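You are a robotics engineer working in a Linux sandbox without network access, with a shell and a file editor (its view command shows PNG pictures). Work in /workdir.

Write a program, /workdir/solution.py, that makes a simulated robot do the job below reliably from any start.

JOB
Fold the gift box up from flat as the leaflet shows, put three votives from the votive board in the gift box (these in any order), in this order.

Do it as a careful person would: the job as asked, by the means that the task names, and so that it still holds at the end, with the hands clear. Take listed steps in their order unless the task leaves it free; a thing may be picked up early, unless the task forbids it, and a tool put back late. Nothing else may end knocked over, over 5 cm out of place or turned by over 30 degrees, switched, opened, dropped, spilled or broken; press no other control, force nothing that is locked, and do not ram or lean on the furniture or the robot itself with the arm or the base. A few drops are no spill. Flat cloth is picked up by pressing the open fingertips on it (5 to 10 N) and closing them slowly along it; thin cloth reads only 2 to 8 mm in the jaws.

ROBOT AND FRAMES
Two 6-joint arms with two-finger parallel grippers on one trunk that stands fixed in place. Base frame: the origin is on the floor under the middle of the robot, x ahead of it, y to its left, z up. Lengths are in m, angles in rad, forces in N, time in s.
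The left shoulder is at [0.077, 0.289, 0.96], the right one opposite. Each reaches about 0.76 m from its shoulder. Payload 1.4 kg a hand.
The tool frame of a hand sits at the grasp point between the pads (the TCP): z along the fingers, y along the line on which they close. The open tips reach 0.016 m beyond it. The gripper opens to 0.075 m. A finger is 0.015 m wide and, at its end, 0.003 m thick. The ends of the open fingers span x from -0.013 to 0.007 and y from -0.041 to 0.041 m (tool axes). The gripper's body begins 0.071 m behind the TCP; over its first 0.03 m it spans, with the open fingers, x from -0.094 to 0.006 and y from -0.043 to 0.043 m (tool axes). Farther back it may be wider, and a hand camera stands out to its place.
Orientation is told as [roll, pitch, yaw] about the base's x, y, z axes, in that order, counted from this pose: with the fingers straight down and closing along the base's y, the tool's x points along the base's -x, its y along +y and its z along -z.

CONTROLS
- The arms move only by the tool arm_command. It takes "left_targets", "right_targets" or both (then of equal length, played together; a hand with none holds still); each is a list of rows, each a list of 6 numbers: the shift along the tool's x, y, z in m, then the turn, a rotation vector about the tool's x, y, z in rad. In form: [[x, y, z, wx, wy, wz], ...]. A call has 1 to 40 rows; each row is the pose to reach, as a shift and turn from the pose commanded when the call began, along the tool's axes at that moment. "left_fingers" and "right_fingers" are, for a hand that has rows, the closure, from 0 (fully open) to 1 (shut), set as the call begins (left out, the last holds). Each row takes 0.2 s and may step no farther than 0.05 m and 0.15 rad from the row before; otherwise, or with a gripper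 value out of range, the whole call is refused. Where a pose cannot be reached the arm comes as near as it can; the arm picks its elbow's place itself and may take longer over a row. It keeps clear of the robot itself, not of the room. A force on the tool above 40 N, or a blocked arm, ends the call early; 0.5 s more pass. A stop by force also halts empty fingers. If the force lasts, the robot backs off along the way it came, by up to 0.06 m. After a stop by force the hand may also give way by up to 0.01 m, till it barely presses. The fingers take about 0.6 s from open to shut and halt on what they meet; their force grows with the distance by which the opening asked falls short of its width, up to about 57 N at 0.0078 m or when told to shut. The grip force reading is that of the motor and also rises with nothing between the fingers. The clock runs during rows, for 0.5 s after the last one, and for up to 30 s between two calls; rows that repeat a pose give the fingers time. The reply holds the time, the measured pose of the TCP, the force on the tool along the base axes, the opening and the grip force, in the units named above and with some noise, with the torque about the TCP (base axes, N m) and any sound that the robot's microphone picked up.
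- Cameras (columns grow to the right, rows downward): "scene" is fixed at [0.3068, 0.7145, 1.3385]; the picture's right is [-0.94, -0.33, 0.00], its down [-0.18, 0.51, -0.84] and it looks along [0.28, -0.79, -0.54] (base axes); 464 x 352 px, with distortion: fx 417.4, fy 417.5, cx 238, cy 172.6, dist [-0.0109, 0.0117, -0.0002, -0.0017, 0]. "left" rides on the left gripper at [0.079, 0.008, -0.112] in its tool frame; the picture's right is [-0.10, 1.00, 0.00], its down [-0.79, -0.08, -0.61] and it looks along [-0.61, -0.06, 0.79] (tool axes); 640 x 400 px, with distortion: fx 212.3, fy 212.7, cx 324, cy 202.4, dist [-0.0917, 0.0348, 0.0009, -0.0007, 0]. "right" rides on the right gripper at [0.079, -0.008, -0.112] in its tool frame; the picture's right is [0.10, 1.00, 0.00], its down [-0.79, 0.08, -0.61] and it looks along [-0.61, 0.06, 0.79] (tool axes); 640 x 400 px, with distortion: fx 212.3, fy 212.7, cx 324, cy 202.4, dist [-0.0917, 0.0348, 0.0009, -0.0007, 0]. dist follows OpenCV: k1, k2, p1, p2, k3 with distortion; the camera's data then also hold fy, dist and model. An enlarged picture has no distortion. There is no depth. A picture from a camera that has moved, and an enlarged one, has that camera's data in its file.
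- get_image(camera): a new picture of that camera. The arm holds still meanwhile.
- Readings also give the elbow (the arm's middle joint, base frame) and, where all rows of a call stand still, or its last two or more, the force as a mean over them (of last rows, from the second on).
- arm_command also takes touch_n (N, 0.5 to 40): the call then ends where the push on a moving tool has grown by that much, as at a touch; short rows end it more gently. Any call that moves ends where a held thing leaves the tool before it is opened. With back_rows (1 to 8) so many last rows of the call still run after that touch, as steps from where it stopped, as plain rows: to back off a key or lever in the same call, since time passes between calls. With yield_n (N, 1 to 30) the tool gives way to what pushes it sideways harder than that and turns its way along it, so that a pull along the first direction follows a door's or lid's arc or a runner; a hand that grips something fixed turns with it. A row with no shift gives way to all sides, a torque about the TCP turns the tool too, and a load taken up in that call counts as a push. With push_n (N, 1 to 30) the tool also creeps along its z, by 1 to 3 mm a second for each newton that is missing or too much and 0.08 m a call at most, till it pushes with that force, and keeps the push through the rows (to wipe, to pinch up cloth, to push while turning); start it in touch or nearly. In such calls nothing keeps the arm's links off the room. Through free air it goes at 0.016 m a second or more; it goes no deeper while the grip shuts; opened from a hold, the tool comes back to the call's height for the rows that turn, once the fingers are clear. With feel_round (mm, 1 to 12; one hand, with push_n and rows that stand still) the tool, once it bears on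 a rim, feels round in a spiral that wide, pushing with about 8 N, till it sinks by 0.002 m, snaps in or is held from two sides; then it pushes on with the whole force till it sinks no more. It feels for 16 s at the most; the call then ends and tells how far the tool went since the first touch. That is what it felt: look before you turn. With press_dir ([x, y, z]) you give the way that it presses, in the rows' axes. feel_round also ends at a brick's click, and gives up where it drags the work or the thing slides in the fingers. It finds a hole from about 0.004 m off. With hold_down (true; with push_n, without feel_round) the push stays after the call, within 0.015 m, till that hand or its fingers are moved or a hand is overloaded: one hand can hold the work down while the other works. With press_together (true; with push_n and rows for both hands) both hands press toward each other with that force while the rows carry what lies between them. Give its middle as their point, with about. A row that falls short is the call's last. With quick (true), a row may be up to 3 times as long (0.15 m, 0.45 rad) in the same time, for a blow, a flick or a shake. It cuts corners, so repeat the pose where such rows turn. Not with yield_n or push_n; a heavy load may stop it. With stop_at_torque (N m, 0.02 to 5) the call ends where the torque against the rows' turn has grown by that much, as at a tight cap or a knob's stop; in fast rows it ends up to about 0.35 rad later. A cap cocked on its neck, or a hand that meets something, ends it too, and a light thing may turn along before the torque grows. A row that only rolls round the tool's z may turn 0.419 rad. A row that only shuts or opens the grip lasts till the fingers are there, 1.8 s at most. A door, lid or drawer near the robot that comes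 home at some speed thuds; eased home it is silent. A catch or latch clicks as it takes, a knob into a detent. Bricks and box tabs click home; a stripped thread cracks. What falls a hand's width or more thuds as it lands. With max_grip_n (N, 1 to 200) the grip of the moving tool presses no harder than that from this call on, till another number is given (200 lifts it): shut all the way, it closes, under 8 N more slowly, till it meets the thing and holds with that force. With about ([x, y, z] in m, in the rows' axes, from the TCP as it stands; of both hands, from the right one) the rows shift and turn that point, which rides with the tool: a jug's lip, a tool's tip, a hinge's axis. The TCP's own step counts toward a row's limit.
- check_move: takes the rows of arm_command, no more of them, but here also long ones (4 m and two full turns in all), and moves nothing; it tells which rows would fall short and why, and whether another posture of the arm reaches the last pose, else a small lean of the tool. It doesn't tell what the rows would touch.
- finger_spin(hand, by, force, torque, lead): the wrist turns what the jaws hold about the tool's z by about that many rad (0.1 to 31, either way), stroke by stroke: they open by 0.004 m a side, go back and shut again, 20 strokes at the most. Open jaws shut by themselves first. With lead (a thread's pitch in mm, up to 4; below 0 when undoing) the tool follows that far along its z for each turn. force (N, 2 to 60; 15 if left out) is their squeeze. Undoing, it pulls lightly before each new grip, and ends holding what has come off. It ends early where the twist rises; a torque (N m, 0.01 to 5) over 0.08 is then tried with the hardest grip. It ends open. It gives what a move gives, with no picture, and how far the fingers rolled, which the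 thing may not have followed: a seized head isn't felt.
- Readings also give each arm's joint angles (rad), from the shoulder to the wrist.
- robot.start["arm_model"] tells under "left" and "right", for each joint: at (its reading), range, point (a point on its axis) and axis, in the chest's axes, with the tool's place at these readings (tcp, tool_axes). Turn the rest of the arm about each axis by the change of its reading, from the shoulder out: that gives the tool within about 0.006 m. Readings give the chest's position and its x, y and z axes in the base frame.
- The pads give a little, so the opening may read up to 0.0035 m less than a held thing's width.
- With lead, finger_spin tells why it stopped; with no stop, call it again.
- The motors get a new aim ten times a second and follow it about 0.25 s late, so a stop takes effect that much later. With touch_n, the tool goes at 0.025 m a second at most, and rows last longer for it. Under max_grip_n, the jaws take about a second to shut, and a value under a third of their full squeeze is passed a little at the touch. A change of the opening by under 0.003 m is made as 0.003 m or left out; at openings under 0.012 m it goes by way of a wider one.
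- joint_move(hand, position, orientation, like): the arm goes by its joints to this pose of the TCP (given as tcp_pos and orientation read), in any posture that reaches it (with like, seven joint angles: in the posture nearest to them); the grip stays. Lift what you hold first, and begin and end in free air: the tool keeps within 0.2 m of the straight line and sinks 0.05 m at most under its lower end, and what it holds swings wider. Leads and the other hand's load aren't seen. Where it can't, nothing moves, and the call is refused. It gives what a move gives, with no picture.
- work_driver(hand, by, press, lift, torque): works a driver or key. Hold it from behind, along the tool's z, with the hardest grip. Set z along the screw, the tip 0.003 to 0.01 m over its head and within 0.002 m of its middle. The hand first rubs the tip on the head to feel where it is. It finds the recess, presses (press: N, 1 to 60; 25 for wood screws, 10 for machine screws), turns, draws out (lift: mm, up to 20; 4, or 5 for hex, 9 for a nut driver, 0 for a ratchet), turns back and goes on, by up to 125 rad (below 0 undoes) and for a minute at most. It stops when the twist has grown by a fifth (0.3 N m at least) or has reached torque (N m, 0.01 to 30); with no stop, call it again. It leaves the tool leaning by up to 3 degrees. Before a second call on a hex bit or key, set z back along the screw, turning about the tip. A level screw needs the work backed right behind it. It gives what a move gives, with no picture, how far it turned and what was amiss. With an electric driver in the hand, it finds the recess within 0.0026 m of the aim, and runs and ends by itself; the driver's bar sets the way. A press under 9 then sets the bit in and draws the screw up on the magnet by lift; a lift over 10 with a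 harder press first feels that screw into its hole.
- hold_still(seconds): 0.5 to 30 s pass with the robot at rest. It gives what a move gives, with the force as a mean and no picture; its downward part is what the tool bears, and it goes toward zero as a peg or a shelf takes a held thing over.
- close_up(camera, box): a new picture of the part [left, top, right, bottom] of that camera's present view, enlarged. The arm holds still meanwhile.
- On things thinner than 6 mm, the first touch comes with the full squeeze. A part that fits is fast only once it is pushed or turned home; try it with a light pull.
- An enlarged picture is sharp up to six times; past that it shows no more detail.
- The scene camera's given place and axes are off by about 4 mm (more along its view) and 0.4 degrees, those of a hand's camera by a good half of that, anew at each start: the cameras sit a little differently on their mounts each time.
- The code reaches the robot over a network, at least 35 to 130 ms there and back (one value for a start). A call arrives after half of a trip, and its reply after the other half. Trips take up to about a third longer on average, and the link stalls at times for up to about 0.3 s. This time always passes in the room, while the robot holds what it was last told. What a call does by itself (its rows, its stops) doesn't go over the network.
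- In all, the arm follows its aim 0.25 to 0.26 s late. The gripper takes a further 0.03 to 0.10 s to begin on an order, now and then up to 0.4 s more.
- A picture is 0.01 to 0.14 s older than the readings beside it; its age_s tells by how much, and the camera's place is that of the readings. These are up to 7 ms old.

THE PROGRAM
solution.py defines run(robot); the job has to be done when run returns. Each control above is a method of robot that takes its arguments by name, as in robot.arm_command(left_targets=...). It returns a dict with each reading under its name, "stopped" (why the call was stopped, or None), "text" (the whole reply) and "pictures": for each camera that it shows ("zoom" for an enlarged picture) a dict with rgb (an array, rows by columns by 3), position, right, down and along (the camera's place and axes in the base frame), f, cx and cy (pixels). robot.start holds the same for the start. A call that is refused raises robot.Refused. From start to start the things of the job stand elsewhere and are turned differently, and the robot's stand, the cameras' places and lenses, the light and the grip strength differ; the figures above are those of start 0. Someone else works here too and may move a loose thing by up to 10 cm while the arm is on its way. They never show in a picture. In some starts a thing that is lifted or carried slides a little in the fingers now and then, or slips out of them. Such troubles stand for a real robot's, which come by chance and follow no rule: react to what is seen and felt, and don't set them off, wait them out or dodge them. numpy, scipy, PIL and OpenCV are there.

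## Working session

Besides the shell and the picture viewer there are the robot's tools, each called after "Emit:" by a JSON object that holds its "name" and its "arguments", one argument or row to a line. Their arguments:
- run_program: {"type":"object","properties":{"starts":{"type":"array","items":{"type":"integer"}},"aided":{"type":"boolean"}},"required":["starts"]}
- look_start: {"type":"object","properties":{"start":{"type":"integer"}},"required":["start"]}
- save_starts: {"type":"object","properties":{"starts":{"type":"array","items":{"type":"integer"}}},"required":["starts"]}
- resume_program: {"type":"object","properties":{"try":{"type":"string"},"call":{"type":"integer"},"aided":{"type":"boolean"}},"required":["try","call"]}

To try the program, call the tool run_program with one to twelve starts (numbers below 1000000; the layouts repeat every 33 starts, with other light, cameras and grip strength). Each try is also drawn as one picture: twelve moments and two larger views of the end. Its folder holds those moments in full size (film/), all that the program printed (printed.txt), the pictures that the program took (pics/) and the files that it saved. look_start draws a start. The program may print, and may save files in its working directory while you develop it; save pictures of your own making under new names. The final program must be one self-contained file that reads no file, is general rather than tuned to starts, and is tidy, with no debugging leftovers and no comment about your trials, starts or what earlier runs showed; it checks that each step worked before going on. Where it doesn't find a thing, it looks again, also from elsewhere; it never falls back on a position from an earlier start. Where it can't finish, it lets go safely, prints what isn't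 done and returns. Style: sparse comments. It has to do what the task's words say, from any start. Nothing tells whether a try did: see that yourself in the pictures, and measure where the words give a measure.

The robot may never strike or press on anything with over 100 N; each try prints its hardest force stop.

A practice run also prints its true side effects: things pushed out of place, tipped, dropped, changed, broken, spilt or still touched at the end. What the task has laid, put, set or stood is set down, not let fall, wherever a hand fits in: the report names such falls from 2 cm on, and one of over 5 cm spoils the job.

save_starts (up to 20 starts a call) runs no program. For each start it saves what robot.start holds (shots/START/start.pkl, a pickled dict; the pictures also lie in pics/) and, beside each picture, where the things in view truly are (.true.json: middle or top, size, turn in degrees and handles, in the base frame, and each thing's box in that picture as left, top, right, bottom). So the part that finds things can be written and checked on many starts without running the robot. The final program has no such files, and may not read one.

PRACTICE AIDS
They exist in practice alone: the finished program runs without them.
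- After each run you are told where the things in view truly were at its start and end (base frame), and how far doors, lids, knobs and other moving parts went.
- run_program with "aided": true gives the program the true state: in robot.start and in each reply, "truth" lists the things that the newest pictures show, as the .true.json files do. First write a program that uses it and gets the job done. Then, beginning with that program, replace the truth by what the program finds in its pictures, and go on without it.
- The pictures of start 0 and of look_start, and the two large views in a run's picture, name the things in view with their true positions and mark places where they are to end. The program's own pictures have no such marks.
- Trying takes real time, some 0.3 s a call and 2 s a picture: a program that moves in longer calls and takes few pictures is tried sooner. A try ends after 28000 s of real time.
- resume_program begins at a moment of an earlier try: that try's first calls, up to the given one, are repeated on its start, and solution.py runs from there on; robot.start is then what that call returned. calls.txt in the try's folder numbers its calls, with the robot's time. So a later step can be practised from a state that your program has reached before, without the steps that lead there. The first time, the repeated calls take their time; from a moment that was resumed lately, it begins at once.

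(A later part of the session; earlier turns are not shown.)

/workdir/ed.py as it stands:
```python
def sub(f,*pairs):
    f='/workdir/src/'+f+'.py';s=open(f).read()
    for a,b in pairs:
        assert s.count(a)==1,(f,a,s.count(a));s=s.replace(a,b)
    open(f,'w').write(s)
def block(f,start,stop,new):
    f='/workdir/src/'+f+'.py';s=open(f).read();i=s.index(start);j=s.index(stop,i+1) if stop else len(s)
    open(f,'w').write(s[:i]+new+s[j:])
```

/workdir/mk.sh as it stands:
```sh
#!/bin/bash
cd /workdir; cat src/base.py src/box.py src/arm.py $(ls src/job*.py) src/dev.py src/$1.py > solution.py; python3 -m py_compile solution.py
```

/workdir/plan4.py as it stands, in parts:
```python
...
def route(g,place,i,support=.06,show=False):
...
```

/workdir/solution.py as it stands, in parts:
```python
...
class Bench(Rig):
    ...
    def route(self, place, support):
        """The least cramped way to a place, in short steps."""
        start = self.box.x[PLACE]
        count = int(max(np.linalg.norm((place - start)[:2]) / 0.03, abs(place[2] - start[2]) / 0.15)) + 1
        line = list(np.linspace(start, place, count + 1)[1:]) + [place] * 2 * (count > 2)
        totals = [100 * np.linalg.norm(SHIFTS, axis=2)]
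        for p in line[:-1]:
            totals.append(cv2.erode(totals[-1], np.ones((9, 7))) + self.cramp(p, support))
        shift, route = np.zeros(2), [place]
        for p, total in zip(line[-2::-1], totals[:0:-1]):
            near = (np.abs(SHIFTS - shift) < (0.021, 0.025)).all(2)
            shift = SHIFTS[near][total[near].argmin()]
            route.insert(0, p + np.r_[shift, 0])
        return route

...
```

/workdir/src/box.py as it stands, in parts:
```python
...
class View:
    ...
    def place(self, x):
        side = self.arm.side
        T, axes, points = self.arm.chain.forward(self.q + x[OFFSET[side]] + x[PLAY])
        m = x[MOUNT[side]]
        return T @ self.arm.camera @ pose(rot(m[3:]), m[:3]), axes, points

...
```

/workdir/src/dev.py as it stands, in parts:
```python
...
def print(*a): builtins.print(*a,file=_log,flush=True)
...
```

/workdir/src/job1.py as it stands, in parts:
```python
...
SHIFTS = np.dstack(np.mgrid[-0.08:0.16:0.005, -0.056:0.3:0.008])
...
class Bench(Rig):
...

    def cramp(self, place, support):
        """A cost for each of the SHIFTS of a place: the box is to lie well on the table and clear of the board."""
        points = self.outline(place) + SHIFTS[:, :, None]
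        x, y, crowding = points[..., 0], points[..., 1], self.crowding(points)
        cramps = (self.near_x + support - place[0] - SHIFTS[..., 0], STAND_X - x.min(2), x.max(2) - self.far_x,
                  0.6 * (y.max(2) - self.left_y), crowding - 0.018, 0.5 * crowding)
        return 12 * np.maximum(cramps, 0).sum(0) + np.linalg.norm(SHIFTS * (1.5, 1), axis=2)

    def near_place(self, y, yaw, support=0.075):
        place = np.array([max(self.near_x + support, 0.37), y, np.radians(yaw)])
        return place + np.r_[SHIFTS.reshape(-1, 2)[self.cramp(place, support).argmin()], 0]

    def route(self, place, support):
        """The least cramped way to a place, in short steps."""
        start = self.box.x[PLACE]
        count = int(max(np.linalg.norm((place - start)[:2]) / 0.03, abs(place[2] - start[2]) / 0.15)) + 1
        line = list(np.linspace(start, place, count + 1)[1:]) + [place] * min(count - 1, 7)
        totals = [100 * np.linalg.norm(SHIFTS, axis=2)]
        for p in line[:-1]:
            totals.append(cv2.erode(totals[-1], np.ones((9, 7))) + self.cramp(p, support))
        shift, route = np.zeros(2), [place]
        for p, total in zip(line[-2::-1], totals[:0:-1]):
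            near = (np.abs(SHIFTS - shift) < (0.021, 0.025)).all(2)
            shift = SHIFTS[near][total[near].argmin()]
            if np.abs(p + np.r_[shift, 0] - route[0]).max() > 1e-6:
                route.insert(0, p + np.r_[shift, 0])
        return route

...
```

```bash
cd /workdir && awk '/^> wall-1_6/{f=1} f' runs/089_start94/log.txt | awk '/^> wall1_7/{exit} {print}' | grep -v "open:\|off:\|hover" | cut -c1-175 | head -64
```

```text
> wall-1_6 #119 clicks 0 bw=89 lbe=-33 rbe=-33 box 0.519 0.167 125
  votives [ 691 -125][ -9 -16   5] [ 602 -137][-12 -14   5] [ 513 -149][-15 -12   5]
carry -1 [ 0.    -0.058  0.036] [ 0.05  0.   -1.  ] 6 6 [ 0.41   0.164 -0.873]
   carried: +[-0.3 -56.6 35.9] -[-0.3 -59.3 35.8] al 0.8 w 2.7 N 23 F [-2  0 -1] bw=89 lbe=-33 rbe=-33 box 0.428 0.171 132
  look#130 l 100 s0.03 0.415 0.163 0.747 -49.1 w-=92 e--=-34 e-+=-36 | T bw=89 lbe=-33 rbe=-33 box 0.428 0.170 132
  look#133 l 54 s0.01 0.414 0.165 0.747 -49.2 w-=92 e--=-34 e-+=-36 | T bw=89 lbe=-33 rbe=-33 box 0.428 0.170 132
   press: +[-40.4 111.2 -2.8] -[-41.3 37.5 0.2] al -2.3 w 73.7 N 0 F [ 1 -2 19] bw=89 lbe=-33 rbe=-33 box 0.428 0.170 132
   shut: +[-40.4 104.9 -4.5] -[-41.5 35.8 -1.6] al -2.4 w 69.2 N 15 F [ 2  7 23] bw=89 lbe=-33 rbe=-33 box 0.428 0.171 132
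   roll14: +[-42.2 85.4 9.2] -[-42.6 33.8 -1.7] al 11.9 w 52.8 N 0 F [ 1  6 22] bw=89 lbe=-33 rbe=-33 box 0.428 0.171 132
   roll27: +[-42.5 32.3 -2.6] -[-42.5 32.3 -2.6] al 20.9 w 0.0 N 42 F [ 2  4 19] bw=89 lbe=-33 rbe=-33 box 0.429 0.171 132
  look#148 l 111 s0.02 0.410 0.168 0.746 -48.8 w-=92 e--=-33 e-+=-36 w+=2~15 | T bw=89 lbe=-33 rbe=-33 box 0.427 0.169 132
> wall1_1 #148 clicks 0 bw=89 lbe=-33 rbe=-33 box 0.427 0.169 132
  look#151 l 65 s0.01 0.409 0.167 0.746 -48.9 w-=92 e--=-34 e-+=-36 w+=2~2 | T bw=89 lbe=-33 rbe=-33 box 0.427 0.169 132
   press: +[-38.6 114.8 -1.6] -[-39.6 40.0 0.4] al -1.5 w 74.9 N 0 F [ 1  0 20] bw=89 lbe=-33 rbe=-33 box 0.427 0.169 132
   shut: +[-40.8 106.5 -3.8] -[-41.7 37.0 -1.1] al -2.2 w 69.5 N 16 F [ 0  6 22] bw=89 lbe=-33 rbe=-33 box 0.428 0.170 132
   roll14: +[-40.5 100.6 13.8] -[-41.5 34.3 -1.2] al 12.7 w 68.0 N 17 F [ 2  9 21] bw=89 fw=21 lbe=-33 rbe=-33 box 0.428 0.170 132
   roll27: +[-40.6 62.0 9.9] -[-41.1 35.3 -1.3] al 22.7 w 28.9 N 0 F [ 2  7 18] bw=89 fw=5 lbe=-33 rbe=-33 box 0.426 0.168 132
  look#166 l 107 s0.02 0.408 0.166 0.746 -48.2 w-=92 e--=-33 e-+=-36 w+=6~15 | T bw=89 fw=5 lbe=-33 rbe=-33 box 0.424 0.167 133
> wall1_2 #166 clicks 0 bw=89 fw=5 lbe=-33 rbe=-33 box 0.424 0.167 133
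  look#169 l 67 s0.02 0.407 0.166 0.745 -48.3 w-=92 e--=-33 e-+=-36 w+=6~2 | T bw=89 fw=5 lbe=-33 rbe=-33 box 0.424 0.167 133
   press: +[-85.5 113.2 -1.3] -[-86.8 38.4 1.2] al -1.9 w 74.9 N 0 F [ 0 -2 18] bw=89 fw=5 lbe=-33 rbe=-33 box 0.424 0.167 133
   shut: +[-87.3 104.1 -3.2] -[-88.2 38.0 -0.6] al -2.3 w 66.1 N 21 F [ 1  6 23] bw=89 fw=6 lbe=-33 rbe=-33 box 0.425 0.168 133
   roll14: +[-90.0 78.1 7.4] -[-90.5 37.9 -0.9] al 11.7 w 41.0 N 0 F [ 2  5 20] bw=89 fw=4 lbe=-33 rbe=-33 row=1 box 0.412 0.158 133 t3
   roll27: +[-90.1 33.0 -2.1] -[-90.1 33.0 -2.1] al 21.0 w 0.0 N 0 F [ 3  6 19] bw=89 fw=4 lbe=-33 rbe=-33 box 0.412 0.158 133
  look#181 l 116 s0.02 0.387 0.151 0.744 -47.1 w-=92 e--=-33 e-+=-36 w+=5~15 | T bw=89 fw=4 lbe=-33 rbe=-33 box 0.403 0.150 134
> wall1_3 #181 clicks 0 bw=89 fw=4 lbe=-33 rbe=-33 box 0.403 0.150 134
carry -1 [ 0.    -0.058  0.036] [ 0.05  0.   -1.  ] 1 1 [ 0.41   0.164 -0.873]
   carried: +[-0.0 -55.9 37.2] -[-0.0 -58.6 37.2] al -0.3 w 2.7 N 23 F [-2 -1  2] bw=90 fw=4 lbe=-33 rbe=-33 box 0.424 0.165 132
  look#189 l 98 s0.03 0.411 0.161 0.745 -49.0 w-=92 e--=-33 e-+=-35 w+=5~2 | T bw=90 fw=4 lbe=-33 rbe=-33 box 0.424 0.165 132
  look#192 l 44 s0.01 0.411 0.162 0.745 -49.0 w-=92 e--=-33 e-+=-35 w+=4 | T bw=90 fw=4 lbe=-33 rbe=-33 box 0.424 0.165 132
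   press: +[-39.0 113.1 -3.0] -[-39.8 39.0 -0.3] al -2.1 w 74.1 N 0 F [-1 -2 19] bw=90 fw=4 lbe=-33 rbe=-33 box 0.424 0.165 132
   shut: +[-39.0 105.4 -4.9] -[-40.1 36.3 -1.9] al -2.5 w 69.2 N 20 F [ 0  7 23] bw=90 fw=4 lbe=-33 rbe=-33 box 0.425 0.166 132
   roll14: +[-39.8 97.7 12.3] -[-40.1 40.1 -1.6] al 13.5 w 59.3 N 7 F [ 1  5 25] bw=90 fw=21 lbe=-33 rbe=-33 box 0.423 0.164 132
   roll27: +[-41.6 41.2 -2.4] -[-41.6 41.2 -2.4] al 22.0 w 0.0 N 0 F [ 2  6 18] bw=90 fw=5 lbe=-33 rbe=-32 box 0.418 0.159 132
  look#207 l 118 s0.02 0.393 0.152 0.745 -49.1 w-=92 e--=-33 e-+=-35 w+=6~15 | T bw=90 fw=5 lbe=-33 rbe=-32 box 0.409 0.150 131
> wall1_4 #207 clicks 0 bw=90 fw=5 lbe=-33 rbe=-32 box 0.409 0.150 131
  look#210 l 60 s0.01 0.392 0.151 0.745 -49.4 w-=93 e--=-33 e-+=-35 w+=5~2 | T bw=90 fw=5 lbe=-33 rbe=-32 box 0.409 0.150 131
   press: +[-39.6 113.3 -2.4] -[-40.5 38.4 0.0] al -1.8 w 74.9 N 0 F [ 1  0 22] bw=90 fw=5 lbe=-33 rbe=-32 box 0.409 0.151 131
   shut: +[-41.4 106.0 -3.8] -[-42.2 36.5 -1.2] al -2.2 w 69.5 N 20 F [ 1  6 22] bw=90 fw=5 lbe=-33 rbe=-32 box 0.410 0.151 131
   roll14: +[-41.9 95.6 12.0] -[-42.0 40.1 -0.9] al 13.1 w 57.0 N 9 F [ 2  6 20] bw=90 fw=21 lbe=-33 rbe=-32 box 0.405 0.148 132
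  TEXT stopped in row 10 (left hand): the force on the tool passed its limit at 40 N (the readings are from after the stop); the commanded pose is now the measured one
   roll27: +[-39.5 52.1 11.1] -[-39.7 35.0 3.9] al 23.0 w 18.6 N 0 F [0 0 5] bw=90 fw=5 lbe=-33 rbe=-32 box 0.391 0.137 131
  look#222 l 110 s0.02 0.372 0.135 0.745 -49.0 w-=93 e--=-33 e-+=-35 w+=5~15 | T bw=90 fw=5 lbe=-33 rbe=-32 box 0.387 0.132 132
> wall1_5 #222 clicks 0 bw=90 fw=5 lbe=-33 rbe=-32 box 0.387 0.132 132
carry -1 [ 0.    -0.058  0.036] [ 0.05  0.   -1.  ] 2 2 [ 0.41   0.164 -0.873]
   carried: +[-0.1 -56.1 34.6] -[-0.1 -58.8 34.6] al -0.1 w 2.7 N 23 F [3 0 0] bw=90 fw=5 lbe=-33 rbe=-32 box 0.426 0.157 131
  look#230 l 117 s0.03 0.413 0.155 0.745 -49.9 w-=93 e--=-33 e-+=-35 w+=5~2 | T bw=90 fw=5 lbe=-33 rbe=-32 box 0.425 0.157 131
  look#233 l 70 s0.01 0.411 0.157 0.745 -49.9 w-=93 e--=-33 e-+=-35 w+=5 | T bw=90 fw=5 lbe=-33 rbe=-32 box 0.425 0.157 131
   press: +[-63.5 113.6 -2.0] -[-64.7 39.5 0.5] al -1.9 w 74.1 N 0 F [ 1 -2 21] bw=90 fw=5 lbe=-33 rbe=-32 box 0.425 0.157 131
   shut: +[-64.7 104.2 -3.2] -[-65.2 43.0 -1.1] al -2.0 w 61.2 N 13 F [ 0  7 21] bw=90 fw=7 lbe=-33 rbe=-32 box 0.426 0.158 130
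   roll14: +[-66.6 87.8 8.8] -[-66.7 40.5 -0.7] al 11.4 w 48.3 N 21 F [ 2  7 21] bw=90 fw=20 lbe=-33 rbe=-32 box 0.415 0.151 131
   roll27: +[-66.3 74.2 17.9] -[-66.7 30.2 -1.2] al 23.4 w 47.9 N 21 F [ 1  6 24] bw=90 fw=31 lbe=-33 rbe=-32 box 0.408 0.146 130
  look#246 l 104 s0.02 0.393 0.149 0.744 -49.8 w-=93 e--=-33 e-+=-35 w+=12~15 | T bw=90 fw=10 lbe=-33 rbe=-32 box 0.408 0.145 131
> wall1_6 #246 clicks 0 bw=90 fw=10 lbe=-33 rbe=-32 box 0.408 0.145 131
  look#249 l 37 s0.01 0.392 0.148 0.745 -50.0 w-=93 e--=-33 e-+=-35 w+=11~2 | T bw=90 fw=10 lbe=-33 rbe=-32 box 0.408 0.145 131
   press: +[-38.6 113.2 -2.9] -[-39.6 38.7 -0.3] al -2.0 w 74.5 N 0 F [-1  0 20] bw=90 fw=10 lbe=-33 rbe=-32 box 0.408 0.145 131
   shut: +[-40.0 107.1 -4.4] -[-40.9 38.3 -1.6] al -2.3 w 68.8 N 15 F [ 1  6 23] bw=90 fw=10 lbe=-33 rbe=-32 box 0.409 0.146 130
   roll14: +[-40.0 101.6 13.7] -[-40.9 36.8 -1.2] al 13.0 w 66.5 N 13 F [ 1  4 22] bw=90 fw=31 lbe=-33 rbe=-32 box 0.409 0.146 130
   roll27: +[-40.1 93.0 24.7] -[-40.5 38.6 -1.5] al 25.8 w 60.4 N 8 F [ 1  5 21] bw=90 fw=47 lbe=-33 rbe=-32 box 0.409 0.146 130
  look#264 l 102 s0.02 0.393 0.150 0.744 -49.9 w-=93 e--=-33 e-+=-35 w+=19~15 | T bw=90 fw=19 lbe=-33 rbe=-32 box 0.409 0.146 130
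```

```bash
cd /workdir && cat > /tmp/e.py <<'EOF'
import sys; sys.path.insert(0,'/workdir')
from ed import *
sub('job1',
("""[place] * 2 * (count > 2)""","""[place] * min(count - 1, 7)"""),
("""            route.insert(0, p + np.r_[shift, 0])
""","""            if np.abs(p + np.r_[shift, 0] - route[0]).max() > 1e-6:
                route.insert(0, p + np.r_[shift, 0])
"""))
EOF
python3 /tmp/e.py; (for s in 0 100 ; do S=$s python3 plan4.py 5 6 7 10; done > /tmp/p1 & for s in 300 400; do S=$s python3 plan4.py 5 6 7 10; done > /tmp/p2; wait; cat /tmp/p1 /tmp/p2)
```

```text
5 stay1.32 (.44 .25 -36)[26]1.14 (.44 .26 -78)[24]2.1 (.44 .16 -78)[26]2.2 F(.45 .00 -92)[26]134
6 stay1.29 (.44 .21 -43)[59]1.13 (.45 .25 -78)[38]2.1 (.43 .16 -78)[36]2.2 F(.45 .15 -92)[53]154
7 (.44 .25 -104)1.41 (.43 .25 -43)[26]1.10 (.44 .25 -78)[32]2.1 (.44 .16 -88)[29]2.2 F(.45 .15 -92)[39]165
10 stay1.27 (.43 .09 -50)[11]1.15 (.42 .10 -68)[28]2.2 (.42 .04 -68)[35]2.2 F(.44 -.00 -92)[37]83
5 stay1.32 (.44 .25 -36)[32]1.14 (.44 .28 -78)[36]2.0 (.44 .04 -78)[5]2.2 F(.45 .00 -92)[29]124
6 stay1.29 (.44 .21 -43)[59]1.13 (.44 .24 -78)[32]2.1 (.43 .16 -78)[31]2.2 F(.45 .14 -92)[45]154
7 (.44 .25 -104)1.41 (.43 .25 -43)[22]1.10 (.44 .24 -78)[26]2.1 (.44 .16 -88)[21]2.2 F(.44 .14 -92)[31]154
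10 stay1.27 (.43 .08 -50)[10]1.15 (.42 .10 -68)[26]2.2 (.42 .04 -68)[27]2.2 F(.44 -.01 -92)[29]73
5 stay1.32 (.44 .25 -36)[26]1.14 (.45 .22 -88)[8]2.0 (.44 .16 -78)[26]2.2 F(.45 .00 -92)[25]124
6 stay1.29 (.44 .21 -43)[59]1.13 (.45 .24 -78)[29]2.1 (.43 .16 -78)[28]2.2 F(.45 .14 -92)[45]154
7 (.44 .25 -104)1.41 (.43 .25 -43)[26]1.10 (.44 .25 -78)[28]2.1 (.44 .16 -88)[24]2.2 F(.44 .15 -92)[39]154
10 stay1.27 (.43 .08 -50)[10]1.15 (.44 .09 -88)[17]2.2 (.42 .04 -68)[21]2.2 F(.44 -.01 -92)[29]73
5 stay1.32 (.44 .25 -36)[41]1.14 (.45 .23 -88)[27]2.0 (.44 .18 -78)[38]2.2 F(.45 .00 -92)[25]124
6 stay1.29 (.44 .21 -43)[59]1.13 (.44 .24 -78)[32]2.1 (.43 .16 -78)[31]2.2 F(.45 .14 -92)[45]154
7 (.44 .25 -104)1.41 (.43 .25 -43)[26]1.10 (.44 .25 -78)[29]2.1 (.44 .16 -88)[28]2.2 F(.44 .15 -92)[39]154
10 stay1.27 (.43 .09 -50)[11]1.15 (.42 .10 -68)[28]2.2 (.42 .04 -68)[30]2.2 F(.44 -.00 -92)[37]83
```

```bash
cd /workdir && S=100 python3 plan4.py 5 | sed -n 3p | tr -d "'" | sed 's/0\././g'; S=300 python3 plan4.py 5 | sed -n 2p | tr -d "'" | sed 's/0\././g'; python3 - <<'EOF'
import numpy as np
for S in (100,300): print((np.random.default_rng(S+5).normal(0,.004,(3,2))+np.random.default_rng(S+5+99).normal(0,.004,2)).round(4).tolist())
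EOF
```

```text
[(.44 .28 102)36, (.44 .26 93)39, (.44 .25 85)63, (.44 .24 76)64, (.44 .23 68)78, (.44 .22 59)101, (.44 .21 51)123, (.44 .20 42)122, (.44 .19 33)116, (.44 .17 25)103, (.44 .16 16)86, (.44 .15 8)64, (.44 .14 -1)38, (.44 .15 -9)36, (.44 .17 -18)40, (.44 .16 -27)37, (.44 .16 -35)43, (.44 .16 -44)45, (.44 .15 -52)43, (.44 .13 -61)23, (.44 .10 -69)12, (.44 .06 -78)22, (.44 .04 -78)23, (.44 .04 -78)28]
[(.44 .25 -36)45, (.44 .26 -43)31, (.44 .27 -51)28, (.45 .25 -58)21, (.45 .27 -66)34, (.44 .26 -73)28, (.44 .23 -81)16, (.45 .22 -88)30]
[[0.0035, 0.0057], [0.0117, 0.0005], [0.0028, 0.0049]]
[[0.0083, -0.006], [0.0058, -0.0019], [0.0039, -0.0084]]
```

```bash
cd /workdir && cat > /tmp/e.py <<'EOF'
import sys; sys.path.insert(0,'/workdir')
from ed import *
sub('job1',
("""    def cramp(self, place, support):""","""    def cramp(self, place, support, pull):"""),
("""return 12 * np.maximum(cramps, 0).sum(0) + np.linalg.norm(SHIFTS * (1.5, 1), axis=2)""","""return 12 * np.maximum(cramps, 0).sum(0) + pull * np.linalg.norm(SHIFTS * (1.5, 1), axis=2)"""),
("self.cramp(place, support).argmin()","self.cramp(place, support, 1).argmin()"),
("np.ones((9, 7))) + self.cramp(p, support))","np.ones((7, 5))) + self.cramp(p, support, 0.15))"),
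("(0.021, 0.025)","(0.016, 0.017)"),
("abs(place[2] - start[2]) / 0.15)","abs(place[2] - start[2]) / 0.11)"))
EOF
python3 /tmp/e.py; (for s in 0 100 ; do S=$s python3 plan4.py 5 8 17; done > /tmp/p1 & for s in 300 400; do S=$s python3 plan4.py 5 8 17; done > /tmp/p2; wait; cat /tmp/p1 /tmp/p2); ./mk.sh main
```

```text
5 stay1.32 (.44 .25 -36)[29]1.14 (.44 .26 -78)[27]2.1 (.44 .16 -78)[27]2.2 F(.45 .00 -92)[25]134
8 stay1.38 (.40 .16 -50)[41]1.23 (.39 .13 -78)[16]2.2 (.40 .10 -88)[17]2.2 F(.41 .06 -92)[47]116
17 stay1.30 (.37 .12 -50)[21]1.41 (.40 .12 -68)[33]2.2 (.37 .04 -88)[24]2.2 F(.37 .06 -92)[50]73
5 stay1.32 (.44 .25 -36)[33]1.14 (.44 .28 -78)[39]2.0 (.44 .04 -78)[22]2.2 F(.45 .00 -92)[29]124
8 stay1.38 (.40 .16 -50)[41]1.23 (.40 .14 -88)[22]2.2 (.40 .10 -88)[20]2.2 F(.41 .06 -92)[47]116
17 stay1.30 (.37 .12 -50)[21]1.41 (.40 .13 -68)[40]2.2 (.37 .05 -88)[36]2.2 F(.37 .06 -92)[56]73
5 stay1.32 (.44 .25 -36)[29]1.14 (.45 .22 -88)[16]2.0 (.44 .16 -78)[28]2.2 F(.45 .00 -92)[25]124
8 stay1.38 (.40 .16 -50)[41]1.23 (.40 .15 -88)[30]2.2 (.40 .10 -88)[29]2.2 F(.41 .06 -92)[47]116
17 stay1.30 (.37 .12 -50)[19]1.41 (.39 .11 -68)[21]2.2 (.37 .04 -88)[18]2.2 F(.37 .06 -92)[50]73
5 stay1.32 (.44 .25 -36)[40]1.14 (.45 .23 -88)[31]2.0 (.44 .18 -78)[36]2.2 F(.45 .00 -92)[25]124
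8 stay1.38 (.40 .16 -50)[41]1.23 (.40 .14 -88)[26]2.2 (.40 .10 -88)[25]2.2 F(.41 .06 -92)[47]116
17 stay1.30 (.37 .12 -50)[21]1.41 (.39 .12 -68)[31]2.2 (.37 .04 -88)[21]2.2 F(.37 .06 -92)[50]73
```

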